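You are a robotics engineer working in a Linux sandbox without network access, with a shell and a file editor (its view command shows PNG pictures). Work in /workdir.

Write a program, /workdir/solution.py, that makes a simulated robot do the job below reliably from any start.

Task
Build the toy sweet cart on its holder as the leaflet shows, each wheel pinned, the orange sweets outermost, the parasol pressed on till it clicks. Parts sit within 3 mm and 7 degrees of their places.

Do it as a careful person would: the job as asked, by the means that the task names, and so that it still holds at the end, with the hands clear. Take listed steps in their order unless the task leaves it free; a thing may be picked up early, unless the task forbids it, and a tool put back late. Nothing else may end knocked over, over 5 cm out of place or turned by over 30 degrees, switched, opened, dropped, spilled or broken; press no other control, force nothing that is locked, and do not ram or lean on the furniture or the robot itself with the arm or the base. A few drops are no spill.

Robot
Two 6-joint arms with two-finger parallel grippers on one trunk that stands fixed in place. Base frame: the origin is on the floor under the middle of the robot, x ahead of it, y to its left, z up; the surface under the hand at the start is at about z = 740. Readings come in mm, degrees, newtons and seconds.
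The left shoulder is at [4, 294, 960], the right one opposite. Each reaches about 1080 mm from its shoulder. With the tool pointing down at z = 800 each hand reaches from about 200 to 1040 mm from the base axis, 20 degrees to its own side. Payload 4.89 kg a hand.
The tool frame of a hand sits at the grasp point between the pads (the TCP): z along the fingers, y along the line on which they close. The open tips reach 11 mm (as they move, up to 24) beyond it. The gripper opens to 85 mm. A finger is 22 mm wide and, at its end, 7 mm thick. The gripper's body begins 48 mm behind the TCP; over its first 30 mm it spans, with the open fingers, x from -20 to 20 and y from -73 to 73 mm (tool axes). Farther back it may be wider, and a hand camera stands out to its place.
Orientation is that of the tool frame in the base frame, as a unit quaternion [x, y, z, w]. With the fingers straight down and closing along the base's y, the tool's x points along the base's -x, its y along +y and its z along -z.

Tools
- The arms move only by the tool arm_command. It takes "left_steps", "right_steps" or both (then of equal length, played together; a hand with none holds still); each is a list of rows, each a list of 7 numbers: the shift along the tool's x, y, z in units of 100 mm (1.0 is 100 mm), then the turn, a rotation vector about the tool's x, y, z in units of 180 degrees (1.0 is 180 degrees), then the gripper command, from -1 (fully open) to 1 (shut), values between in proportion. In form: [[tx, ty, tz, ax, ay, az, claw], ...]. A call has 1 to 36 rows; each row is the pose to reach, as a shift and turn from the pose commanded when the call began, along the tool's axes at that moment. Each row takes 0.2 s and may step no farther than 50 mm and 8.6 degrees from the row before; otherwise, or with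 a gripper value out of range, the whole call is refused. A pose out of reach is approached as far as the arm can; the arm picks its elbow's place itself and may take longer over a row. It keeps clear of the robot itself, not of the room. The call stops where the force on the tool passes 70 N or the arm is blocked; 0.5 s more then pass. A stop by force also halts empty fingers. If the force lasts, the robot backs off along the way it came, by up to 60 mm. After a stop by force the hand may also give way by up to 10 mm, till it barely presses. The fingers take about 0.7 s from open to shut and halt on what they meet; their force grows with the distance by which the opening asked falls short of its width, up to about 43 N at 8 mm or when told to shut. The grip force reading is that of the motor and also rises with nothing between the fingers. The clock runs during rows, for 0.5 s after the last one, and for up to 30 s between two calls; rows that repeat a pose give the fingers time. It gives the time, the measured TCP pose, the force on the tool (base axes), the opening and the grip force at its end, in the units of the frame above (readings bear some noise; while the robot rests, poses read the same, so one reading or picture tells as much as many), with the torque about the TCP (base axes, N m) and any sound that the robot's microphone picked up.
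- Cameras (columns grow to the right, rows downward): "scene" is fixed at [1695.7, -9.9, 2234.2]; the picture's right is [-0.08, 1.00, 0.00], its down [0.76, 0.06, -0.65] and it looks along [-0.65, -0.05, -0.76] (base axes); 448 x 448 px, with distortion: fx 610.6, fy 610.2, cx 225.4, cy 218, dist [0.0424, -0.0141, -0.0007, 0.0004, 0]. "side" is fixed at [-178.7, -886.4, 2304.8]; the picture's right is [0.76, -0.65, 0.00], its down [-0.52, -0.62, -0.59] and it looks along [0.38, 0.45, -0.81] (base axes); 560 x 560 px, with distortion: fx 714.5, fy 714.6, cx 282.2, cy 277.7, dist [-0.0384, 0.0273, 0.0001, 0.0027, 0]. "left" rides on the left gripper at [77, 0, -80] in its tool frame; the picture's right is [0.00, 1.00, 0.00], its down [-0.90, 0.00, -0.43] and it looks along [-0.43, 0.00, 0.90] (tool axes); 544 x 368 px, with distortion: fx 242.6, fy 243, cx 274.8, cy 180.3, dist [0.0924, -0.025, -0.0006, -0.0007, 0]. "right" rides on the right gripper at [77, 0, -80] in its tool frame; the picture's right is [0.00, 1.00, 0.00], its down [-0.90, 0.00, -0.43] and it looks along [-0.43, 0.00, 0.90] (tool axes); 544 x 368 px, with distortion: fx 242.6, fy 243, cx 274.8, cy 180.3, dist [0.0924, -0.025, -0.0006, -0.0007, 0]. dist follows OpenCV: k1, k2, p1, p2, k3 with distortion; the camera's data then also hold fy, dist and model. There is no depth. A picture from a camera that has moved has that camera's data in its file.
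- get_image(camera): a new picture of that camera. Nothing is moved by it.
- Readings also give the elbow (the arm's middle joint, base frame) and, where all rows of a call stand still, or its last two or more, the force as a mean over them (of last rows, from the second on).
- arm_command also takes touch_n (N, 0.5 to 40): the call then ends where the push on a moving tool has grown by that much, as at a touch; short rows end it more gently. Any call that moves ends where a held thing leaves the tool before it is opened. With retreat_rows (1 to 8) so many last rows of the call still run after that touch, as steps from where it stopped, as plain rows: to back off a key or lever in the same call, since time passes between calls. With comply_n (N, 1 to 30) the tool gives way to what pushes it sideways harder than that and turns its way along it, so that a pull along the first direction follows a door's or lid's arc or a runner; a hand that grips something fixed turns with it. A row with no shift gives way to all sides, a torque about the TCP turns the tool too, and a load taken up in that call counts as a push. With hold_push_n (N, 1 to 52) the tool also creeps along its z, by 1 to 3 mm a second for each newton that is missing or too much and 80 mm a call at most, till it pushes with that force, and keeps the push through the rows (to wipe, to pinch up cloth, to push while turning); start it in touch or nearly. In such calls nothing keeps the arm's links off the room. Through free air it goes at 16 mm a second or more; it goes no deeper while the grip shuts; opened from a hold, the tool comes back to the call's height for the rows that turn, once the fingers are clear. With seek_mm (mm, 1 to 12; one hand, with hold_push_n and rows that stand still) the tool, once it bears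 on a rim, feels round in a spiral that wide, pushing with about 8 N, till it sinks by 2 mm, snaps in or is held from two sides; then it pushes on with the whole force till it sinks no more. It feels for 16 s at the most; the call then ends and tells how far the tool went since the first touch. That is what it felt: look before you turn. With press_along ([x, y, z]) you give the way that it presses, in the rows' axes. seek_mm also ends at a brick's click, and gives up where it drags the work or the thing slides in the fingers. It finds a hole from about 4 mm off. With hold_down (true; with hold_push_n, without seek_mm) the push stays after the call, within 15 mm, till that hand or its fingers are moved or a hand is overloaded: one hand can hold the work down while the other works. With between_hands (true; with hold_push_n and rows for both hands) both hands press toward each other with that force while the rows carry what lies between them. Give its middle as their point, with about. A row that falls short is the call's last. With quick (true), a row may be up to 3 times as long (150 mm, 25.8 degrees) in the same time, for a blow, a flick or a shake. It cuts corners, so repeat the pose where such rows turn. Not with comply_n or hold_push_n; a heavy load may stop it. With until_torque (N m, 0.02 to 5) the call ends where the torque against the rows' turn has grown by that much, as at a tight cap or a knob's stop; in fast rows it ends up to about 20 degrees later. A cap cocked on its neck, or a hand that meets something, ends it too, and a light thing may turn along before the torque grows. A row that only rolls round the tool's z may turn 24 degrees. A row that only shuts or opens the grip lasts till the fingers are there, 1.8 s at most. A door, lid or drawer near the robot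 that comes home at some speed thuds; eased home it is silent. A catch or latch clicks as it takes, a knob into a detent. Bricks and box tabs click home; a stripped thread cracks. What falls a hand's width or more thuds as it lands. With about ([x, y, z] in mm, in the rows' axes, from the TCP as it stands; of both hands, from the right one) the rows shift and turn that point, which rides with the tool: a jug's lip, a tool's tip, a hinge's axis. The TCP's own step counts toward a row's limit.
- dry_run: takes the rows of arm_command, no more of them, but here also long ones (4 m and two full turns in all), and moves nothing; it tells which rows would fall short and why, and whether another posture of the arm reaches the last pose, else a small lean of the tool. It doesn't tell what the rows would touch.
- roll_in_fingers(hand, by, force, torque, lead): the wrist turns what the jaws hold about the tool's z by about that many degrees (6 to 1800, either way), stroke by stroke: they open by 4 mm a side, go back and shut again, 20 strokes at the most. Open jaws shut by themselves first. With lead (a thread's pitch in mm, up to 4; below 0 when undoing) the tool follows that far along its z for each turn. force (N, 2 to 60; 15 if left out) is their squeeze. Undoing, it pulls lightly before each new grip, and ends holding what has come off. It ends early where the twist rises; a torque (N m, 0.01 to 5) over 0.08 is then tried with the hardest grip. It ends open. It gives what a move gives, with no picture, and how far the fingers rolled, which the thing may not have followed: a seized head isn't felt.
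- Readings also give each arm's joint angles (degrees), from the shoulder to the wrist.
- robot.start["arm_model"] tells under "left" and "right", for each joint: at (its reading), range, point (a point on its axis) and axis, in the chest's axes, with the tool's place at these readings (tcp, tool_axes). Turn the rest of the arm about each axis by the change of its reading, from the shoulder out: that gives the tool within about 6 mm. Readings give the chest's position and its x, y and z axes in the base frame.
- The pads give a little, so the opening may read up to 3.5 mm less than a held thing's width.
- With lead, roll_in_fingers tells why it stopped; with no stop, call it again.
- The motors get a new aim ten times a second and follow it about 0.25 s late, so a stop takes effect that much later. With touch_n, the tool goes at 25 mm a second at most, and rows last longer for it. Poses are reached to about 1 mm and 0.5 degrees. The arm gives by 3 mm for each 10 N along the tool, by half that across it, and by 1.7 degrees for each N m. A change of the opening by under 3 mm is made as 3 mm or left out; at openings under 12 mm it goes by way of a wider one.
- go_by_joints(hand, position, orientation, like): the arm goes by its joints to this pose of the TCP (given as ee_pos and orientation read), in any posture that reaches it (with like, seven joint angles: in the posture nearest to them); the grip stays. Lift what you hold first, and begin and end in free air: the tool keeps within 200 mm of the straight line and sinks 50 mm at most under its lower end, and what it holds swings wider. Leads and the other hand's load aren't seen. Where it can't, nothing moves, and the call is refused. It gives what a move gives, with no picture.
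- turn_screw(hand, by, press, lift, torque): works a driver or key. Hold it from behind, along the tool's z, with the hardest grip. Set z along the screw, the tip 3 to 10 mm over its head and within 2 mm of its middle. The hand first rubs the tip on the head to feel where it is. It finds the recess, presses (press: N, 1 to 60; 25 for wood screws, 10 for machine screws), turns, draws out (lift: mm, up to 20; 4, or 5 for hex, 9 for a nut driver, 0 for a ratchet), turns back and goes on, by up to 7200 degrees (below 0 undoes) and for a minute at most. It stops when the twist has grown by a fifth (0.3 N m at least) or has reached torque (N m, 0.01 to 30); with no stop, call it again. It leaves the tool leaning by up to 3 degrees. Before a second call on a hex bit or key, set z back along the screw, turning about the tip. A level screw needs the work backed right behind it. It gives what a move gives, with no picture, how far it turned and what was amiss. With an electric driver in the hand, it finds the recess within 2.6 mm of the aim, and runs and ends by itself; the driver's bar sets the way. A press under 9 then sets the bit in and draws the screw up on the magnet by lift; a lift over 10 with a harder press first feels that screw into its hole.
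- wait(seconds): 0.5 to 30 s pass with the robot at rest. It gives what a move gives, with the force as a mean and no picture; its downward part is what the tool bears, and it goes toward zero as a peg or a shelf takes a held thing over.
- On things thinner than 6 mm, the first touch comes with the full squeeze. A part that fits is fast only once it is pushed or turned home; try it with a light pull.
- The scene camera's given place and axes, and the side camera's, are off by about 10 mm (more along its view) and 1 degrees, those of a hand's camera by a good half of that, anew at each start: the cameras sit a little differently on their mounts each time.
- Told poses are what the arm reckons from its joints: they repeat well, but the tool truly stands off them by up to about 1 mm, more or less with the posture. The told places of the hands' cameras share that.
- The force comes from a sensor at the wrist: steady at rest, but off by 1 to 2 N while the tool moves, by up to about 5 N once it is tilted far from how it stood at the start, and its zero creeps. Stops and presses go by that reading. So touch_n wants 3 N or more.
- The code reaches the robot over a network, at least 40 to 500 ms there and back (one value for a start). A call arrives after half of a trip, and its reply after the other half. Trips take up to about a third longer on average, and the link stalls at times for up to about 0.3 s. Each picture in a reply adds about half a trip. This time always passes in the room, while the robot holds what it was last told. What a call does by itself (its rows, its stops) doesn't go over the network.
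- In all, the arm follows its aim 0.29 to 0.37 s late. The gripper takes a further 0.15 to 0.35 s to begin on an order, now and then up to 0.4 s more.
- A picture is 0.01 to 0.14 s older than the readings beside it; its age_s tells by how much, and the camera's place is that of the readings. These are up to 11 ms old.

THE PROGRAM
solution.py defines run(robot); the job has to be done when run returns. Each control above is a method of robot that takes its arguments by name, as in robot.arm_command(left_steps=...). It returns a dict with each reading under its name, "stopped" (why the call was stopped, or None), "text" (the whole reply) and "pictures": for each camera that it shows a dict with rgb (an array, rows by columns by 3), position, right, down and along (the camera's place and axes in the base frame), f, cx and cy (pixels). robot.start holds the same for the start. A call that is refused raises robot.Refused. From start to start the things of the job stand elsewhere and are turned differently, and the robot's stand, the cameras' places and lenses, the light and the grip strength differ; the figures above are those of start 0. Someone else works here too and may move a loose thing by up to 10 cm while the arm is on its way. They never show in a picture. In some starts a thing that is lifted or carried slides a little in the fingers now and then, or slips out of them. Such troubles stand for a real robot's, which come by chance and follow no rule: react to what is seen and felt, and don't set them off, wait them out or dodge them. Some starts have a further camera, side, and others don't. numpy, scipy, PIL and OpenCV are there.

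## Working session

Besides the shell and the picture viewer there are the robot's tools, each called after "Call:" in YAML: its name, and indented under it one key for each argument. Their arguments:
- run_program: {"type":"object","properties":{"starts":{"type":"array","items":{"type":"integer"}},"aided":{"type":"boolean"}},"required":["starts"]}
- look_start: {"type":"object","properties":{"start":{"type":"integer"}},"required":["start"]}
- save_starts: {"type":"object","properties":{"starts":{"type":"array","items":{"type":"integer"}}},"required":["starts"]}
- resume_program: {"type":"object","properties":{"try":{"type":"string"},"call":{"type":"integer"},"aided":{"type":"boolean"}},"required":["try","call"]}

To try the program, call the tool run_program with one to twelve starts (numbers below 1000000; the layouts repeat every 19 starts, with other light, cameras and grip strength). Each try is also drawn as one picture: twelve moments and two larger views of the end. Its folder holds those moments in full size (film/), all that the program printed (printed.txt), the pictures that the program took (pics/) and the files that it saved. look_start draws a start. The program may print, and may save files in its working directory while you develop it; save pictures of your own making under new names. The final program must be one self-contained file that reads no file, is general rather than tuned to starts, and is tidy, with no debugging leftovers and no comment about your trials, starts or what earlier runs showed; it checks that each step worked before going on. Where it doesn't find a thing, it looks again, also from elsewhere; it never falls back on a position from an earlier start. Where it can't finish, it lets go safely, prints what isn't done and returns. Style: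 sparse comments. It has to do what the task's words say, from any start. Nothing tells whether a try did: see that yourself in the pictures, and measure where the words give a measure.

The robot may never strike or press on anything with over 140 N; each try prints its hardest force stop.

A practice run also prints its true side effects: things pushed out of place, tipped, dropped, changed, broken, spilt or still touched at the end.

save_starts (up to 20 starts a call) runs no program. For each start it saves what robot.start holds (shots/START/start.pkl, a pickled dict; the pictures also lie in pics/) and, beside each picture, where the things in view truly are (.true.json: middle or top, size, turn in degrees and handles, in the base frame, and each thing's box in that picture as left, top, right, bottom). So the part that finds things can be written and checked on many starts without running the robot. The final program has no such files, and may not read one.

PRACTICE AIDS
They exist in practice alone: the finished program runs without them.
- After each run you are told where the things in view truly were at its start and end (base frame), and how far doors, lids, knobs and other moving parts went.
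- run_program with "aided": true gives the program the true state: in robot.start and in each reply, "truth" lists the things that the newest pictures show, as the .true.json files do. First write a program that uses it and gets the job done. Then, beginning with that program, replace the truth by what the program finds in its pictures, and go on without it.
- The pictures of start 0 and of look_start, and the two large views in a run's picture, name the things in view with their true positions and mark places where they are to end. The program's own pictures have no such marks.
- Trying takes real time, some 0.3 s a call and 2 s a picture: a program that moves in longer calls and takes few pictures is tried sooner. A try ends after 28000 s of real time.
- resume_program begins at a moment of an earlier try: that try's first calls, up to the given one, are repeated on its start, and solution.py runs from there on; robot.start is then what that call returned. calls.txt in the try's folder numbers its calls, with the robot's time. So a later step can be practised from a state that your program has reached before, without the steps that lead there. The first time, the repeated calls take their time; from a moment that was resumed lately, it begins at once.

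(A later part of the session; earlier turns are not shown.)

```bash
cd /workdir && cat src/d_models.py src/e_world.py
```

```text
# ---------------------------------------------------------------- the things

CELL = 2.0
DECK = 78.9
AXLE = (58.0, 55.0)
PIN_HOLE = 85.5


def hole(radius, x, y, z, n=24):
    return ring(radius, z, n)[::-1] + (x, y, 0)


def slot(x, y, half_x, half_y, z):
    return rectangle(x - half_x, x + half_x, y - half_y, y + half_y, z)[::-1]


def chassis_shape():
    solids = [(box(-102, 102, -46, 46, 66, DECK), "brown"), (lathe((11.5, DECK), (11.5, 93)), "brass"),
              (box(-48, 48, -36, 36, 0, 66), "wood"), (rod((131, -32, 85), (131, 32, 85), 3), "brass"),
              (box(-8, 8, -54, 54, 0, 5), "table+white")]
    marks = [(rectangle(-102, 102, -46, 46, DECK), "brown")]
    for s in (-1, 1):
        x = s * AXLE[0]
        solids += [(box(x - 8.7, x + 8.7, -55, 55, 46, 66), "brown"),
                   (rod((102, s * 32, 72), (131, s * 32, 85), 3), "brass")]
        marks += [(slot(0, s * 37, 74.75, 5.1, DECK), "brown"), (slot(s * 92, 0, 5.1, 28.7, DECK), "brown"),
                  (hole(12.6, s * 30, 0, DECK), "brown"), (hole(12.6, s * 64, 0, DECK), "brown")]
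        for side in (-1, 1):
            axle = shift(x, 0, AXLE[1]) @ turn(X, -90 * side)
            solids.append((apply(axle, lathe((6, 55), (6, 93), (4, 96), n=16)), "wood"))
            mouth = hole(2.5, 0, 0, 0, 12)
            mouth[:, 2] = np.sqrt(36 - mouth[:, 0] ** 2)
            marks.append((mouth + (x, side * PIN_HOLE, AXLE[1]), "wood"))
    return Shape(solids, marks)


def board_shape(scallops, length, paint):
    solids, marks = [], []
    u = np.linspace(-1, 1, 7)
    half = length / scallops / 2
    profile = np.r_[np.c_[u * half, 32.2 - 3 * u ** 2], [(-half, 0), (half, 0)]]
    for x in np.arange(1 - scallops, scallops, 2) * half:
        solids.append((np.vstack([np.insert(profile + (x, 0), 1, y, axis=1) for y in (-4.5, 4.5)]), paint))
        marks += [(apply(shift(x, s * 4.5, 22) @ turn(X, -90 * s), ring(3.55, 0, 10)), "brass") for s in (-1, 1)]
    return Shape(solids, marks)


def sweet_shape(paint):
    bulb = lathe((11.6, 7), (14.35, 11), (15.1, 16), (14.4, 21), (11.35, 28), (5, 35), n=20)
    return Shape([(lathe((11.55, 0), (11.55, 7), n=20), "plaster"), (bulb, paint),
                  (lathe((5, 35), (1, 42.5), n=10), paint)])


def pin_shape(paint):
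    return Shape([(lathe((5.9, 0), (5.9, 15.2), (4, 17.2), n=16), paint),
                  (lathe((1, -13.5), (2.2, -10), (2.2, 0), n=8), paint)])


def rack_shape(half_x, half_y, top, cuts):
    return Shape([(box(-half_x, half_x, -half_y, half_y, 0, top), "wood")],
                 [(loop, "wood") for loop in [rectangle(-half_x, half_x, -half_y, half_y, top)] + cuts])


class Rest:
    """A way to lie on the table, with a level section by which it is looked for."""

    def __init__(self, shape, place, height, paint, period):
        self.place, self.height, self.paint, self.period = place, height, paint, period
        self.yaws = np.arange(0, period, np.clip(300 / shape.radius, 3, 20)) if period else np.zeros(1)
        rim = min(8 + shape.radius / 12, 18)
        span = np.arange(-int(shape.radius), int(shape.radius) + 1) * CELL
        xy = np.stack(np.meshgrid(span, span), -1).reshape(-1, 2)
        inside = xy[shape.distance(apply(inv(place), np.c_[xy, np.full(len(xy), height)])) < 0]
        self.middle = inside[norm(inside - inside.mean(0), axis=1).argmin()]
        self.section = inside - self.middle
        half = int((norm(self.section, axis=1).max() + rim) / CELL)
        span = np.arange(-half, half + 1) * CELL
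        gap = cKDTree(self.section).query(np.stack(np.meshgrid(span, span), -1), distance_upper_bound=rim)[0]
        inside, outside = gap < 0.1, (gap > 4) & (gap < rim)
        self.template = (inside / inside.sum() - 0.7 * outside / outside.sum()).astype(np.float32)


class Kind:
    def __init__(self, name, count, shape, rests, round_=False, spacing=4):
        self.name, self.count, self.shape, self.round = name, count, shape, round_
        self.rests = [Rest(shape, *rest) for rest in rests]
        self.turns = [turn(Z, a) for a in range(0, 360, 15 if round_ else 180)]
        self.skin = shape.skin(spacing)


class Thing:
    def __init__(self, kind, place):
        self.kind, self.shape, self.place = kind, kind.shape, place
        self.seat = None
        self.failures, self.asides = [], 0

    @property
    def centre(self):
        return apply(self.place, self.shape.middle)


def lying(height, tilt=90):
    return shift(z=height) @ turn(Y, -tilt)


def board_kind(name, scallops, length, paint):
    return Kind(name, 2, board_shape(scallops, length, paint),
                [(pose(), 26, paint, 180), (lying(length / 2), length - 9, paint, 360),
                 (shift(0, 16.1, 4.5) @ turn(X, 90), 7, paint + "+brass", 360)])


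def sweet_kind(name, paint, rim):
    return Kind(name, 2, sweet_shape(rim), [(pose(), 24, paint, 0), (lying(15.1), 20, paint, 360)], True)


CHASSIS = Kind("chassis", 1, chassis_shape(), [(pose(), DECK - 1, "brown+brass", 360)])
LEAFLET = Kind("leaflet", 1, Shape([(apply(turn(Y, 28.8), box(0, 2, -210, 210, 1, 305)), "white"),
                                    (box(0, 240, -210, 210, 0, 2), "white")]), [(pose(), 1, "white", 360)], spacing=12)
BOTTLE = Kind("bottle", 1, Shape([(lathe((36, 0), (36, 190)), "blue"), (lathe((34, 190), (34, 265)), "table")]),
              [(pose(), 30, "blue", 0)], True, 14)
PAINT_BOX = Kind("paint box", 1, Shape([(box(-67, 67, -82, 82, 0, 14), "white")]),
                 [(pose(), 10, "white+red+orange+brass+green+blue", 180)], spacing=14)
SMALL_RACK = Kind("small rack", 2, rack_shape(34, 72, 23, [slot(0, y, 23.6, 6.4, 23) for y in (-5, 48)]
                                              + [hole(2.5, x, -52, 23, 8) for x in (-19, 19)]),
                  [(pose(), 22, "wood", 360)], spacing=6)
BIG_RACK = Kind("big rack", 1, rack_shape(60, 85, 16, [slot(x, 0, 5.1, 74.75, 16) for x in (0, 45)]
                                          + [slot(-45, y, 5.1, 28.7, 16) for y in (-44, 44)]),
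                [(pose(), 15, "wood+green+blue", 360)], spacing=6)
BLOCK = Kind("block", 1, rack_shape(28.2, 28.2, 28.8, []), [(pose(), 25, "wood+brass", 90)], spacing=6)
WHEEL = Kind("wheel", 4, Shape([(lathe((26.8, -6), (28, -4.8), (28, 4.8), (26.8, 6), n=36), "red"),
                                (lathe((11, -11), (11, 11), n=16), "brass")],
                               [(ring(23, 6)[::-1], "red"), (ring(23, -6), "red")]),
             [(lying(28), 50, "red", 180), (shift(z=11), 15, "red+brass+blue", 0)], True)
PIN = Kind("pin", 4, pin_shape("brass"), [(lying(6), 6, "brass", 360), (shift(z=17.2) @ turn(X, 180), 12, "brass", 0)], True)
PIN_BY_WHEEL = pin_shape("brass+bronze")
SHORT = board_kind("short board", 3, 56, "blue")
LONG = board_kind("long board", 8, 148, "green")
ORANGE, WHITE = sweet_kind("orange sweet", "orange", "orange+coral"), sweet_kind("white sweet", "plaster", "plaster")
POLE_LENGTH = 112.0
POLE = Kind("pole", 1, Shape([(lathe((6, 0), (6, POLE_LENGTH), n=16), "wood+brown"),
                              (lathe((3.6, POLE_LENGTH), (3.6, POLE_LENGTH + 8), n=12), "wood+brown")]),
            [(lying(6), 6, "wood", 360)], True)
PARASOL = Kind("parasol", 1, Shape([(lathe((50, 0), (50, 2), (9, 22), n=40), "striped"),
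                                    (lathe((7.8, 22), (7.8, 36.4), (1.5, 42), n=16), "brass")]),
               [(pose(), 1, "striped", 0)], True)
WHEEL.turns += [turn(X, 180) @ t for t in WHEEL.turns]
BYSTANDERS = (LEAFLET, BOTTLE, PAINT_BOX)
FIXTURES = BYSTANDERS + (BIG_RACK, SMALL_RACK, BLOCK)
PARTS = (PARASOL, POLE, WHEEL, LONG, SHORT, ORANGE, WHITE, PIN)

# Where a part may stand in a rack.
NESTS = {
    (SMALL_RACK, WHEEL): [shift(0, y, 38) @ turn(Z, 90) @ lying(0) for y in (-5, 48)],
    (SMALL_RACK, PIN): [shift(x, -52, 23) for x in (-19, 19)],
    (BIG_RACK, LONG): [shift(x, 0, 9) @ turn(Z, 90) for x in (-45, 0, 45)],
    (BIG_RACK, SHORT): [shift(x, y, 9) @ turn(Z, 90) for x in (-45, 45) for y in (-44, 44)],
    (BLOCK, POLE): [shift(z=8)]}


# ---------------------------------------------------------------- finding things

CORNER = np.array([260.0, -860.0])
GRID = (500, 860)
ON_TABLE = (30, 30, 0.3, 0.2, 0.2, 30)


def plan_view(view, image, height):
    """The picture as it falls on a level plane, fading with distance and slant; rows run along y."""
    cells = np.array([[CELL, 0, CORNER[0]], [0, CELL, CORNER[1]], [0, 0, TABLE + height], [0, 0, 1]])
    to_picture = view.lens @ (inv(view.pose) @ cells)[:3]
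    plan = cv2.warpPerspective(image, to_picture, GRID, flags=cv2.INTER_LINEAR | cv2.WARP_INVERSE_MAP)
    depth = to_picture[2, 2] + to_picture[2, 0] * np.arange(GRID[0]) + to_picture[2, 1] * np.arange(GRID[1])[:, None]
    steepness = (view.pose[2, 3] - TABLE - height) / np.maximum(depth, 150) ** 2
    return plan * ((depth > 30) & (depth < 700)) * np.clip(steepness * 400, 0.2, 1)


def fused_plan(views, paint, height, known):
    """How much each cell of a level plane looks like the paint, and whether it was seen."""
    total, weights = np.zeros((2, *GRID[::-1]), np.float32)
    for view in views:
        cover, to_camera = np.zeros(view.free.shape, np.uint8), inv(view.pose)
        for thing in known:
            points = apply(thing.place, thing.shape.points)
            above = points[:, 2] > TABLE + height - 3
            points[:, 2] = np.maximum(points[:, 2], TABLE + height - 3)
            points = apply(to_camera, points)
            for span in thing.shape.solids:
                if above[span].any():
                    view.paint_over(cover, points[span])
        open_ = (view.free & (cover == 0)).astype(np.float32)
        total += plan_view(view, view.like(paint) * open_, height)
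        weights += plan_view(view, open_, height)
    return total / np.maximum(weights, 0.05), weights > 0.05


def on_table(chassis, xy, margin=8):
    xy = xy - chassis.place[:2, 3]
    return (np.abs(xy[..., 0] - 125) < 350 - margin) & (np.abs(xy[..., 1]) < 700 - margin)


def guesses(rest, views, known):
    """How well and where the rest's section covers its paint, the best first; either way round."""
    plan, seen = fused_plan(views, rest.paint, rest.height, known)
    for chassis in (t for t in known if t.kind is CHASSIS):
        seen &= on_table(chassis, CORNER + np.stack(np.meshgrid(*map(np.arange, GRID)), -1) * CELL)
    x, y, width, height = cv2.boundingRect((seen & (cv2.blur(plan, (3, 3)) > 0.3)).astype(np.uint8))
    if width == 0:
        return
    half = len(rest.template) // 2
    plan = np.pad(np.where(seen, plan ** 2, np.float32(0.3)), half, constant_values=0.3)
    plan = plan[y:y + height + 2 * half, x:x + width + 2 * half]
    scores, yaws = np.zeros((height, width), np.float32), np.zeros((height, width))
    for yaw in rest.yaws:
        template = cv2.warpAffine(rest.template, cv2.getRotationMatrix2D((half, half), -yaw, 1), rest.template.shape)
        score = cv2.matchTemplate(plan, template, cv2.TM_CCORR)
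        yaws[score > scores] = yaw
        scores = np.maximum(score, scores)
    while scores.max() > 0.1:
        _, cover, _, cell = cv2.minMaxLoc(scores)
        spot = turn(Z, yaws[cell[::-1]])
        cv2.fillConvexPoly(scores, cv2.convexHull(np.int32(rest.section @ spot[:2, :2].T / CELL + cell)), 0)
        cv2.circle(scores, cell, 5, 0, -1)
        spot = moved(spot, (*(CORNER + np.add(cell, (x, y)) * CELL), TABLE))
        yield [(cover, spot @ turn(Z, flip) @ shift(*-rest.middle) @ rest.place)
               for flip in (0, 180)[:1 + (rest.period == 360)]]


def best_views(shape, place, views, others, most=6):
    middle = apply(place, shape.middle)
    worth = [v.share_seen(shape, place, others) / max(norm(v.pose[:3, 3] - middle), 150) for v in views]
    return [views[k] for k in np.argsort(worth)[::-1][:most] if worth[k] > 0.2 / 600]


def overlap(a, b):
    """The share of the smaller thing that lies within the other."""
    if norm(a.centre - b.centre) > a.shape.radius + b.shape.radius:
        return 0
    a, b = sorted((a, b), key=lambda t: t.shape.radius)
    return (b.shape.distance(apply(inv(b.place) @ a.place, a.shape.core)) < 0).mean()


def nested(holder, part):
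    return (holder.kind, part.kind) in NESTS or (part.kind, holder.kind) in NESTS


def has_room(thing, others, most):
    return all(overlap(thing, other) < most for other in others if not nested(other, thing))


def search(kind, views, known, wanted, least):
    """Up to so many things of a kind that are not among the known ones."""
    if not views:
        return []
    places = [(0.6, t.place @ nest) for t in known for nest in NESTS.get((t.kind, kind), ())]
    for rest in kind.rests:
        free = (pair for pair in itertools.islice(guesses(rest, views, known), 25)
                if has_room(Thing(kind, pair[0][1]), known, 0.4))
        places += sum(itertools.islice(free, 2 * wanted + 2), [])
    fits = []
    for cover, place in places:
        fit = Fit(kind.shape, place, best_views(kind.shape, place, views, known), ON_TABLE,
                  (8, 5, 3) if kind.shape.radius > 40 else (4, 3), others=known)
        if fit.score > 0.2 and fit.refine((2, 1.5)).score > 0.35 and norm(fit.change[:2]) < 25:
            fits.append((fit.score + cover / 2 - 2 / np.sqrt(fit.seen), fit))
    found = []
    for worth, fit in sorted(fits, key=lambda pair: -pair[0]):
        thing = Thing(kind, fit.place)
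        thing.score = worth  #dbg
        if len(found) < wanted and worth > least and has_room(thing, known + found, 0.05):
            found.append(thing)
    return found


def find_chassis(views):
    fits = [Fit(CHASSIS.shape, place, [view], (30, 30, 8, 1, 1, 20), (9, 7, 5, 3, 2, 1.5, 1.5))
            for view in views for pair in itertools.islice(guesses(CHASSIS.rests[0], [view], []), 3) for _, place in pair]
    best = max(fits, key=lambda fit: fit.score * min(fit.seen, 200), default=None)
    return Thing(CHASSIS, best.place) if best and best.score > 0.55 and best.seen > 100 else None


def calibrate(hand, views, chassis):
    """Finds how the camera sits on the hand from views of the chassis. True if they agree."""
    sights, x, rough = [], np.zeros(12), chassis.place
    spreads = np.array([6, 6, 10, 0.8, 0.8, 0.8, 30, 30, 0.6, 0.08, 0.08, 10])
    frame = pose(chassis.centre)
    level = shift(*rough[:2, 3], TABLE) @ turn(Z, heading(rough[:3, 0]))

    def misfit(x):
        mount, place = MOUNT @ twist(x[:6]), level @ twist(x[6:])
        return np.concatenate([x / spreads] + [weight @ untwist(inv(frame) @ view.tool @ mount @ seen @ inv(place) @ frame)
                                               for view, seen, weight in sights])

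    for view in views:
        best = None
        for dx, dy in itertools.product((0, -9, 9), repeat=2):
            fit = Fit(chassis.shape, moved(chassis.place, (dx, dy, 0)), [view], (20, 20, 20, 2, 2, 3), (7, 5, 3, 2, 1.5, 1.5))
            best = fit if best is None or fit.score > best.score else best
            if best.score > 0.8:
                break
        if best.score > 0.6 and best.seen > 150:
            doubt = inv(best.information + best.prior) + np.diag(np.square([0.25] * 3 + [0.08] * 3))
            sights.append((view, inv(view.pose) @ best.place, np.linalg.cholesky(inv(doubt)).T))
            x = least_squares(misfit, x, loss="soft_l1", f_scale=2).x
            hand.mount, chassis.place = MOUNT @ twist(x[:6]), level @ twist(x[6:])
    hand.calibrated = len(sights) >= 5 and np.abs(misfit(x)[12:]).mean() < 2
    hand.dbg = x, np.abs(misfit(x)[12:]).mean(), np.abs(misfit(x)[12:]).max(), len(sights)  #dbg
    return hand.calibrated
```

```bash
cd /workdir && cat src/g_job.py
```

```text
# ---------------------------------------------------------------- the job

CHASSIS_VIEWS = ((90, 78, 230), (0, 50, 260), (-60, 42, 250), (-90, 80, 230), (-120, 42, 250), (-160, 64, 240))
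POKES = ((0, 0), (1, 0), (-1, 0), (2, 0), (-2, 0), (0, 1), (0, -1), (3, 0), (-3, 0), (1, 1), (-1, -1), (1, -1), (-1, 1))


def standing_spreads(thing, sideways, yaw):
    spins = thing.kind.round and abs(thing.place[2, 2]) > 0.95
    return sideways, sideways, 0.5, 0.3, 0.3, 0.01 if spins else yaw


def split(legs, length):
    """The legs up to a length along them, and the rest."""
    near, far = [], []
    for leg in legs:
        share = np.clip(length / max(norm(leg), 1e-6), 0, 1)
        near += [leg * share] * int(share > 0)
        far += [leg * (1 - share)] * int(share < 1)
        length -= norm(leg)
    return near, far


class Job:
    def __init__(self, robot):
        self.hands = [Hand(robot, name) for name in ("left", "right")]
        self.steps = leaflet_steps()
        self.things = []
        self.parked = set()
        self.moves = 0

    @property
    def chassis(self):
        return self.things[0]

    def room(self, hand):
        return Room(without(self.things, hand.held), spare=0)

    # ---- moving

    def go(self, hand, tool, onward=()):
        """Travels through free air, with the other hand out of the way."""
        for other in without(self.hands, hand):
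            self.park(other)
        self.parked.discard(hand)
        self.travel(hand, tool, onward)

    def park(self, hand):
        if hand not in self.parked:
            middle = self.chassis.place[1, 3] if self.things else 0
            self.travel(hand, shift(350, hand.side * min(580, 670 + hand.side * middle), 1090) @ DOWNWARD)
            self.parked.add(hand)

    def travel(self, hand, tool, onward=()):
        if len(self.things) < 2:
            poses = hand.line(hand.aim, tool)
        else:
            self.back_out(hand)
            poses = self.room(hand).route(hand, hand.aim, tool, hand.opening, hand.load)
        if poses is None:
            hand.barred += onward
            raise Trouble("no free way")
        if onward:
            hand.rehearse(poses + list(onward))
        if hand.follow(poses):
            raise Trouble("the arm was stopped on its way" if hand.holds() or not hand.held else "it slipped out")

    def back_out(self, hand):
        room = self.room(hand)
        if hand.tool[2, 3] < TABLE + 140 or room.gaps(hand, hand.aim, hand.opening, hand.load).min() < TIGHT:
            way = room.way_out(hand, hand.aim, hand.opening, hand.load)
            inward = unit((hand.base - hand.aim[:3, 3]) * (1, 1, 0))
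            self.walk(hand, way[1] if way else [-30 * hand.aim[:3, 2], 50 * Z + 30 * inward], guard=None if way else 12)

    def walk(self, hand, legs, end=None, guard=None, pace=20.0):
        """Straight legs; given an end pose, the legs that lead up from it, walked backward."""
        if end is None:
            corners = [moved(hand.aim, offset) for offset in np.cumsum(legs, axis=0)]
        else:
            corners = [moved(end, sum(legs[:k], np.zeros(3))) for k in range(len(legs))][::-1]
        if hand.move(*corners, pace=pace, **({"touch_n": guard} if guard else {})):
            raise Trouble("the hand was stopped" if hand.holds() or not hand.held else "it slipped out")

    # ---- looking

    def look(self, hand, target, distance, azimuth, elevation):
        """A list with the view from there, or an empty one if the hand can't get there."""
        tool = view_pose(np.asarray(target, float), distance, azimuth, elevation)
        if not hand.reaches(tool) or (len(self.things) > 1 and self.room(hand).gaps(hand, tool, WIDE).min() < 24):
            return []
        hand.set_opening(WIDE)
        try:
            self.go(hand, tool)
        except Trouble:
            return []
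        return [hand.picture()]

    def survey(self):
        views = []
        for hand in self.hands:
            own = self.look(hand, (640, 30 * hand.side, 790), 380, 0, 76)
            for x, y in itertools.product((540, 760), (0, 200, -200)):
                self.things = self.things or list(filter(None, [find_chassis(own[-1:])]))
                own += [] if self.things else self.look(hand, (x, y, 790), 380, 0, 76)
            if not self.things:
                raise Trouble("the chassis is not to be seen")
            views += self.look_over_table(hand, 0)
            for tilt in (0, 8):
                for azimuth, elevation, distance in () if hand.calibrated else CHASSIS_VIEWS:
                    own += self.look(hand, self.chassis.place[:3, 3] + 50 * Z, distance + 3 * tilt,
                                     azimuth * hand.side + 2 * tilt, min(elevation + tilt, 80))
                if hand.calibrated or calibrate(hand, own[-7:], self.chassis):
                    break
            else:
                raise Trouble(f"the {hand.name} camera's views don't agree")
            log("cal", hand.dbg, self.chassis.place[:3, 3])  #dbg
            views += own + self.look_over_table(hand, 1)
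        for view in views:
            view.mask_fingers()
        self.chassis.place = max((self.chassis.place @ turn(Z, flip) for flip in (0, 180)),
                                 key=lambda place: Fit(CHASSIS.shape, place, own, [0.3] * 6, (2,)).score)
        for kind in FIXTURES + PARTS:
            self.things += search(kind, views, self.things, kind.count, 0.6 if kind in BYSTANDERS else 0.8)
        for kind in without(FIXTURES, *BYSTANDERS) + list(PARTS):
            for _ in range(self.missing(kind)):
                (self.find_anywhere if kind in PARTS else self.hunt)(Thing(kind, pose()), views)
        for kind in FIXTURES + PARTS:
            log(kind.name, [(round(getattr(t, "score", 0), 2), t.centre.round(1)) for t in self.things if t.kind is kind])  #dbg

    def look_over_table(self, hand, crosswise):
        if crosswise:
            sights = [((650, y * hand.side, TABLE), 350, -90 * hand.side, 76) for y in (110, 310, 510)]
        else:
            sights = [((x, 320 * hand.side, TABLE), d, 0, 76) for x, d in ((860, 390), (650, 320), (420, 320))]
        return [view for sight in sights for view in self.look(hand, *sight)]

    def missing(self, kind):
        return kind.count - sum(t.kind is kind for t in self.things)

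    def look_round(self, target, count=3, distance=210, subject=None):
        """Views of a spot from several sides, none of them hidden by other things than the subject."""
        views = []
        near = [t for t in without(self.things, subject) if norm(t.centre - target) < t.shape.radius + 150
                and not (subject is self.chassis and t.seat)]
        for hand in sorted(self.hands, key=lambda h: h in self.parked):
            sights = []
            for azimuth, elevation in itertools.product(range(0, 360, 30), (75, 58, 42, 30)):
                tool = view_pose(target, distance, azimuth, elevation)
                eye = (tool @ MOUNT)[:3, 3]
                hidden = np.mean([any((t.shape.entry(apply(inv(t.place), eye), apply(inv(t.place), [target + d])) < 0.97).any()
                                      for t in near) for d in (0, 9 * X, -9 * X, 9 * Y, -9 * Y)])
                low = tool[2, 3] < TABLE + 150 and norm((target - self.chassis.centre)[:2]) > 200
                if hidden < 0.7 and not low and hand.reaches(tool):
                    sights.append((unit(eye - target), tool, hidden, azimuth, elevation))
            while sights and len(views) < count:
                def worth(sight):
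                    apart = min((angle_between(sight[0], v.pose[:3, 3] - target) for v in views), default=0)
                    return min(apart, 55) - 60 * sight[2] + sight[4] / 5 - angle_of(inv(hand.tool) @ sight[1]) / 8
                best = max(range(len(sights)), key=lambda k: worth(sights[k]))
                views += self.look(hand, target, distance, *sights.pop(best)[3:])
        return views

    def doubted(self, view, spot, reach=200):
        """Loose things near a spot that the view should show where they are thought to be, but doesn't."""
        found = []
        for thing in self.things[1:]:
            others = without(self.things, thing)
            if (thing.seat is None and thing is not view.hand.held and thing.kind not in BYSTANDERS
                    and norm((thing.centre - spot)[:2]) < reach and view.share_seen(thing.shape, thing.place, others) > 0.6):
                fit = Fit(thing.shape, thing.place, [view], standing_spreads(thing, 1.5, 2), (3, 2), others=others)
                if fit.seen > 25 and fit.score < 0.25:
                    log("doubt", thing.kind.name, thing.centre, fit.score, fit.seen)  #dbg
                    found.append(thing)
        return found

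    def find_again(self, thing):
        """Looks for a thing round where it was last, then ever farther. Returns the views."""
        spot = np.r_[thing.centre[:2], TABLE + 15]
        self.things = without(self.things, thing)
        holders = [t for t in self.things if (t.kind, thing.kind) in NESTS and overlap(t, thing) > 0.01]
        views = []
        for count, distance in ((3, 240), (4, 300)):
            views += self.look_round(spot, count, distance)
            for holder in holders:
                for found in search(holder.kind, views, without(self.things, holder), 1, 0.7):
                    holder.place = found.place
            if self.claim(thing, views, 0.8) or self.claim_seated(thing, views) or self.hunt(thing, views):
                return views
        self.find_anywhere(thing)
        return views

    def look_about(self, part):
        """Finds a part again, and also the things near it that are no longer where they were."""
        views = self.find_again(part)
        for thing in {thing for view in views for thing in self.doubted(view, part.centre)}:
            self.find_again(thing)

    def find_anywhere(self, thing, views=()):
        views = list(views) or [view for hand in self.hands for k in (0, 1) for view in self.look_over_table(hand, k)]
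        for spots in ((), ((90, 0), (-90, 0)), ((0, -70), (0, 70)), ((150, 0), (-180, 0), (0, -270), (0, 270))):
            for x, y in spots:
                views += self.look_round(apply(self.chassis.place, (x, y, 10)), 3, 250)
            if self.claim(thing, views, 0.8) or self.claim_seated(thing, views) or self.hunt(thing, views):
                return

    def hunt(self, thing, views):
        """Takes a closer look at whatever might be the thing. True if it is found."""
        guesses = search(thing.kind, views, self.things, 2, 0.45)
        return any(self.claim(thing, self.look_round(guess.centre, 3, 250), 0.68) for guess in guesses)

    def claim(self, thing, views, least):
        for found in search(thing.kind, views, self.things, 1, least):
            log("found", thing.kind.name, found.centre, found.score)  #dbg
            thing.place = found.place
            self.things.append(thing)
        return thing in self.things

    def claim_seated(self, thing, views):
        """True if the thing has dropped into one of its seats."""
        for seat in self.open_seats():
            there = Thing(seat.kind, self.chassis.place @ seat.place)
            if seat.kind is thing.kind is not PARASOL:
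                good = best_views(there.shape, there.place, views, self.things, 3)
                if len(good) > 1 and self.in_seat(there, good, 0.45):
                    thing.place, thing.seat, seat.part = there.place, seat, thing
                    self.things.append(thing)
                    return True
        return False

    def sight_chassis(self, view):
        """The chassis as this view sees it, free of the arm's own error."""
        fit = Fit(CHASSIS.shape, self.chassis.place, [view], (1, 1, 0.8, 0.2, 0.2, 0.25), (3, 2, 1.5),
                  frame=pose(view.tool[:3, 3]), others=self.things[1:])
        log("chassis", fit.change, round(fit.score, 2), fit.seen)  #dbg
        return fit.place if fit.score > 0.25 else self.chassis.place

    def sight_load(self, hand, view):
        """Finds how the part sits in the fingers now. Along the line of sight that can't be seen."""
        part, place = hand.held, view.tool @ hand.gripped
        pads = (view.tool @ shift(z=fingertip(hand.opening) - 8))[:3, 3]
        ray = unit(pads - view.pose[:3, 3])
        frame = pose(pads, np.c_[np.cross(view.tool[:3, 1], ray), view.tool[:3, 1], ray])
        loose = 2 if part.kind in (ORANGE, WHITE) else 0.6
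        starts = [moved(frame @ turn(Y, tilt) @ inv(frame) @ place, -drop * Z) for tilt in (0, 7, -7) for drop in (0, 3, 6, 10)]
        fit, *slid = (Fit(part.shape, start, [view], (0.6, 0.6, 0.15, loose, 0.7, loose), (3, 2, 1.5), frame) for start in starts)
        log("load", fit.change, round(fit.score, 2), fit.seen, np.array([f.score for f in slid]))  #dbg
        slid = max(slid, key=lambda fit: fit.score)
        if slid.score > max(fit.score + 0.15, 0.45) and slid.seen > 30:
            fit, hand.gripped = slid, inv(view.tool) @ slid.place
            log("SLID", part.kind.name, fit.place[:3, 3] - place[:3, 3], angle_of(inv(place) @ fit.place))  #dbg
        part.place = fit.place
        hand.load.place = inv(view.tool) @ fit.place

    def check_hold(self, hand):
        if not hand.holds():
            raise Trouble("it isn't in the fingers")

    def seat_fit(self, part, views, spreads, reaches):
        for view in views:
            if not view.trued:
                view.tool, view.trued = self.chassis.place @ inv(self.sight_chassis(view)) @ view.tool, True
        fit = Fit(PIN_BY_WHEEL if part.kind is PIN else part.shape, part.place, views, spreads, reaches,
                  part.place, without(self.things, part))
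        log("seated", part.kind.name, len(views), fit.change, round(fit.score, 2), fit.seen)  #dbg
        return fit

    def in_seat(self, part, views, least):
        """Whether some views show the part, and no farther than a little from its seat."""
        fit = self.seat_fit(part, views, (1.2, 1.2, 2, 2, 2, 1), (3, 2, 1.5))
        return fit.seen > 14 and fit.score > least and norm(fit.change[:3]) < 2.6

    def confirm(self, part, views):
        """Makes sure that a part is in its seat; if it isn't, finds where it is."""
        if views and self.in_seat(part, views, 0.42):
            return
        views = self.look_round(part.centre, 3, 190, subject=part)
        if self.in_seat(part, views, 0.3):
            return
        fit = self.seat_fit(part, views, (4, 4, 8, 8, 8, 4), (9, 6, 4, 3, 2, 1.5))
        if fit.score > 0.4 and norm(fit.change[:3]) < 2.2 and norm(fit.change[3:5]) < 5:
            return
        print(f"The {part.kind.name} isn't in its seat.")
        part.seat.part = None
        if fit.score > 0.4:
            part.place = fit.place
        else:
            part.seat = None
            self.find_again(part)

    # ---- handling

    def take(self, move):
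        """Picks a part up. False if things no longer stand as planned."""
        hand, part, stop = move.hand, move.part, move.take
        near, far = split(stop.empty, 62)
        hand.set_opening(stop.opening)
        self.go(hand, moved(stop.tool, sum(stop.empty)), [stop.tool])
        hand.rehearse((hand.line(hand.aim, move.leave.top) or [move.leave.top]) + [move.leave.tool])
        self.walk(hand, far, moved(stop.tool, sum(near)), pace=35)
        view = hand.picture()
        fit = Fit(part.shape, part.place, [view], standing_spreads(part, 2.5, 5), (5, 3, 2, 1.5), others=without(self.things, part))
        log("take", fit.change, round(fit.score, 2), fit.seen)  #dbg
        changed = without(self.doubted(view, part.centre), part) + [part] * int(fit.seen > 12 and fit.score < 0.3)
        for thing in changed:
            self.find_again(thing)
        if changed:
            return False
        change = fit.place @ inv(part.place) if fit.seen > 12 else pose()
        part.place = change @ part.place
        if norm(fit.change[:3]) > 4:
            return False
        tool = change @ stop.tool
        self.walk(hand, near, tool, guard=7, pace=10)
        hand.grip(stop.grasp.width - SQUEEZE)
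        error = inv(hand.tool) @ tool
        hand.held, hand.grasp = part, stop.grasp
        hand.gripped = shift(error[0, 3], 0, error[2, 3]) @ stop.grasp.load
        hand.load = Thing(part.kind, hand.gripped)
        log("grip", hand.opening, hand.squeeze, untwist(error), hand.force)  #dbg
        self.check_hold(hand)
        part.seat = None
        self.walk(hand, [stop.rise] + stop.loaded)
        self.check_hold(hand)
        return True

    def bring(self, hand, stop, short):
        """Carries the load to where its way in begins, or this much short of that."""
        near, far = split(stop.loaded, short)
        self.go(hand, stop.top)
        self.check_hold(hand)
        self.walk(hand, far, moved(stop.tool, stop.rise + sum(near, np.zeros(3))), pace=30)
        self.check_hold(hand)
        self.sight_load(hand, hand.picture())
        return near

    def let_go(self, hand, stop):
        hand.grip(max(stop.opening, stop.grasp.width + 8))
        hand.held.place = stop.place
        hand.held, hand.load = None, None
        self.walk(hand, split(stop.empty, 62)[0], pace=15)

    def set_down(self, hand, stop):
        part = hand.held
        near = self.bring(hand, stop, 30)
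        tool = stop.place @ inv(hand.load.place)
        if angle_of(inv(tool) @ stop.tool) > 8 or not stop.grasp.true:
            tool = stop.tool
        if not hand.move(*(moved(tool, sum(near[:k], 6 * Z)) for k in reversed(range(len(near)))), touch_n=5):
            hand.move(moved(tool, -2 * Z), pace=1.5, touch_n=3)
        self.let_go(hand, stop)
        part.asides += 1
        fit = Fit(part.shape, part.place, [hand.picture()], standing_spreads(part, 6, 15), (8, 5, 3, 2, 1.5),
                  others=without(self.things, part))
        log("down", fit.change, round(fit.score, 2), fit.seen)  #dbg
        if fit.score > 0.45:
            part.place = fit.place
        else:
            self.find_again(part)

    def line_up(self, hand, seat, spin):
        """Steers the load over its seat by sight. Returns the tool pose that has it home."""
        for _ in range(3):
            view = hand.picture()
            self.sight_load(hand, view)
            goal, place = self.sight_chassis(view) @ shift(z=seat.lift) @ seat.place @ spin, hand.held.place
            if seat.kind.round:
                goal = pose(goal[:3, 3], (swing(place[:3, 2], goal[:3, 2]) @ place)[:3, :3])
            home = goal @ inv(hand.load.place)
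            error = untwist(inv(place) @ goal @ shift(z=seat.travel))
            log("line", error)  #dbg
            if norm(error[:3]) < 2.5 and norm(error[3:]) < 2:
                break
            hand.move(moved(home, goal[:3, 2] * seat.travel), pace=5, touch_n=5)
        return home

    def insert(self, hand, seat, home, pokes):
        """Feels for the way in, mostly along the line of sight, and pushes the part home. True if it got there."""
        def left():
            return (hand.tool[:3, 3] - home[:3, 3]) @ up

        def poke(offset):
            above = [moved(hand.aim, up * (seat.travel - 1 - left())), *[moved(home, offset + up * (seat.travel - 1))] * 2]
            if not hand.move(*above, pace=5, touch_n=12):
                hand.move(moved(home, offset - up * 5), pace=2.5, touch_n=5)
            log("poke", offset, round(left(), 2), hand.force - free, untwist(inv(home) @ hand.tool))  #dbg
            self.check_hold(hand)
            return left(), offset

        up, free = (self.chassis.place @ seat.place)[:3, 2], hand.force
        across = unit(np.cross(up, hand.held.centre - (hand.tool @ MOUNT)[:3, 3]))
        if seat.kind is WHEEL:
            across = np.cross(up, Z)
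        levels = []
        for a, b in pokes:
            levels.append(poke(seat.play * (a * np.cross(across, up) + b * across)))
            # A part that has slid down in the fingers meets both the rim and the bottom early.
            slide = np.clip(max(level for level, _ in levels) - seat.depth, 0, 5.5)
            entered = min(seat.depth - 4.8, 0.72 * seat.depth) + slide
            lowest, offset = min(levels, key=lambda level: level[0])
            if lowest < entered:
                break
        if left() > lowest + 2:
            poke(offset)
        for force in (8, 12, 12) if left() < max(entered, 4 + slide) else ():
            if left() > 2:
                side = hand.force - free
                offset = offset + 0.15 * (side - up * (side @ up))
                hand.move(moved(home, offset + up * (left() + 1)), moved(home, offset - up * 5), pace=2.5, touch_n=force)
                log("push", force, round(left(), 2), hand.force - free, untwist(inv(home) @ hand.tool))  #dbg
        # Within a deep seat, a part that has slid is home without having met the rim.
        if left() < max(3.8 + slide, min(seat.depth - 6, 6.5)) or (seat.kind is PARASOL and left() < entered):
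            return True
        hand.move(moved(home, offset + up * seat.travel), pace=5)
        return False

    def press_on(self, hand, home):
        for force in (20, 30, 40):
            if not hand.clicked:
                hand.move(moved(home, -19 * Z), pace=2, touch_n=force)
                log("press", hand.clicked, hand.force, untwist(inv(home) @ hand.tool))  #dbg
        if not hand.clicked:
            hand.move(moved(home, 30 * Z), pace=5)
            raise Trouble("it didn't click")

    def mount(self, hand, stop, seat):
        part = hand.held
        near = self.bring(hand, stop, 15)
        self.walk(hand, near, moved(stop.place @ inv(hand.load.place), stop.rise), guard=6, pace=5)
        hand.clicked = False
        # A poke that misses may tip the part in the fingers, so it is sighted anew after a few.
        for pokes in np.array_split(POKES, 7 if seat.kind is WHEEL else 2):
            home = self.line_up(hand, seat, inv(self.chassis.place @ seat.place) @ stop.place)
            if self.insert(hand, seat, home, pokes):
                break
        else:
            raise Trouble("it doesn't go in")
        if seat.kind is PARASOL:
            self.press_on(hand, home)
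        flush = hand.clicked or (hand.tool[:3, 3] - home[:3, 3]) @ unit(stop.rise) < 2
        part.seat, seat.part = seat, part
        self.let_go(hand, stop)
        self.confirm(part, [hand.picture()] if flush else [])

    def rake(self, move):
        hand, stop, pushed = move.hand, move.leave, move.pushed
        self.walk(hand, self.bring(hand, stop, 40), stop.tool, guard=6, pace=5)
        hand.move(moved(stop.tool, move.push), pace=2.5, touch_n=6)
        way = hand.tool[:3, 3] - stop.tool[:3, 3]
        log("rake", way, hand.force)  #dbg
        self.walk(hand, [-5 * unit(move.push)], pace=5)
        pushed.place = moved(pushed.place, way * (1, 1, 0))
        pushed.failures.append(None)
        self.put_away(move, [pushed])
        self.find_again(pushed)

    def put_away(self, move, shunned=()):
        self.back_out(move.hand)
        takes = [(0, move.hand, move.take)] * (move.take.grasp.rest is not None)
        found = Planner(self.hands, self.things).aside(move.part, takes=takes, shunned=shunned)
        self.set_down(move.hand, found[1].leave if found else move.take)

    def release(self, hand):
        """Lowers what is held till it touches, and lets go."""
        if hand.holds():
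            hand.move(moved(hand.aim, Z * (TABLE + 12 - hand.aim[2, 3])), pace=5, touch_n=4)
        if hand.held is not None:
            hand.held.place = hand.tool @ hand.load.place
            hand.held, hand.load = None, None
            hand.grip(hand.grasp.width + 10)

    def recover(self, move):
        """Sets down what is still held, and looks where things are now."""
        if move.hand.holds():
            with suppress(Trouble):
                self.put_away(move)
        self.release(move.hand)
        if move.part.seat is None and move.part in self.things:
            self.look_about(move.part)
        if move.pushed in self.things:
            self.find_again(move.pushed)

    def carry_out(self, move):
        log("MOVE", move.part.kind.name, move.hand.name, "seat" if move.seat else "rake" if move.pushed else "aside",  #dbg
            (move.part.centre - self.chassis.place[:3, 3]).round(), (move.leave.place[:3, 3] - self.chassis.place[:3, 3]).round(),  #dbg
            round(angle_between(move.take.tool[:3, 2], -Z)), round(angle_between(move.leave.tool[:3, 2], -Z)))  #dbg
        self.moves += 1
        if self.moves > 70:
            raise Trouble("too many things went wrong")
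        try:
            if not self.take(move):
                return
            if move.seat:
                self.mount(move.hand, move.leave, move.seat)
            elif move.pushed:
                self.rake(move)
            else:
                self.set_down(move.hand, move.leave)
        except Trouble as trouble:
            print(f"The {move.part.kind.name}: {trouble}.")
            move.part.failures.append((move.hand, move.take.grasp))
            if move.pushed:
                move.pushed.failures.append(None)
            self.recover(move)

    def review(self):
        """Looks the cart over from several sides."""
        views = self.look_round(self.chassis.place[:3, 3] + 90 * Z, 4, 270, subject=self.chassis)
        for seat in sum(self.steps, []):
            if seat.part is not None:
                self.confirm(seat.part, views)

    def clear_off(self):
        for hand in self.hands:
            with suppress(Trouble):
                self.release(hand)
        for hand in self.hands * 2:
            with suppress(Trouble):
                self.park(hand)

    def open_seats(self):
        """The empty seats of the first step that isn't done."""
        return next(filter(None, ([seat for seat in seats if seat.part is None] for seats in self.steps)), [])

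    def take_stock(self, kinds):
        """Looks afresh for the loose parts of some kinds, and for whatever has moved near them."""
        for hand in self.hands:
            hand.barred.clear()
        for part in [t for t in self.things if t.kind in kinds and t.seat is None]:
            part.asides = 0
            self.look_about(part)

    def build(self):
        self.survey()
        while move := Planner(self.hands, self.things).early_move(self.steps):
            self.carry_out(move)
        impasses = 0
        while seats := self.open_seats():
            kinds = {seat.kind for seat in seats}
            for kind in kinds:
                if self.missing(kind):
                    self.find_anywhere(Thing(kind, pose()))
            if move := Planner(self.hands, self.things).next_move(seats):
                self.carry_out(move)
            elif (impasses := impasses + 1) < 3:
                self.take_stock(kinds)
            else:
                raise Trouble(f"no way to fit a {seats[0].kind.name}")
            if not self.open_seats():
                self.review()


def run(robot):
    job = Job(robot)
    try:
        job.build()
    except Trouble as trouble:
        print(f"Stopped: {trouble}")
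    finally:
        job.clear_off()
    for seat in sum(job.steps, []):
        if seat.part is None:
            print(f"Not done: the {seat.kind.name} at {seat.place[:2, 3].round()} on the cart.")
```

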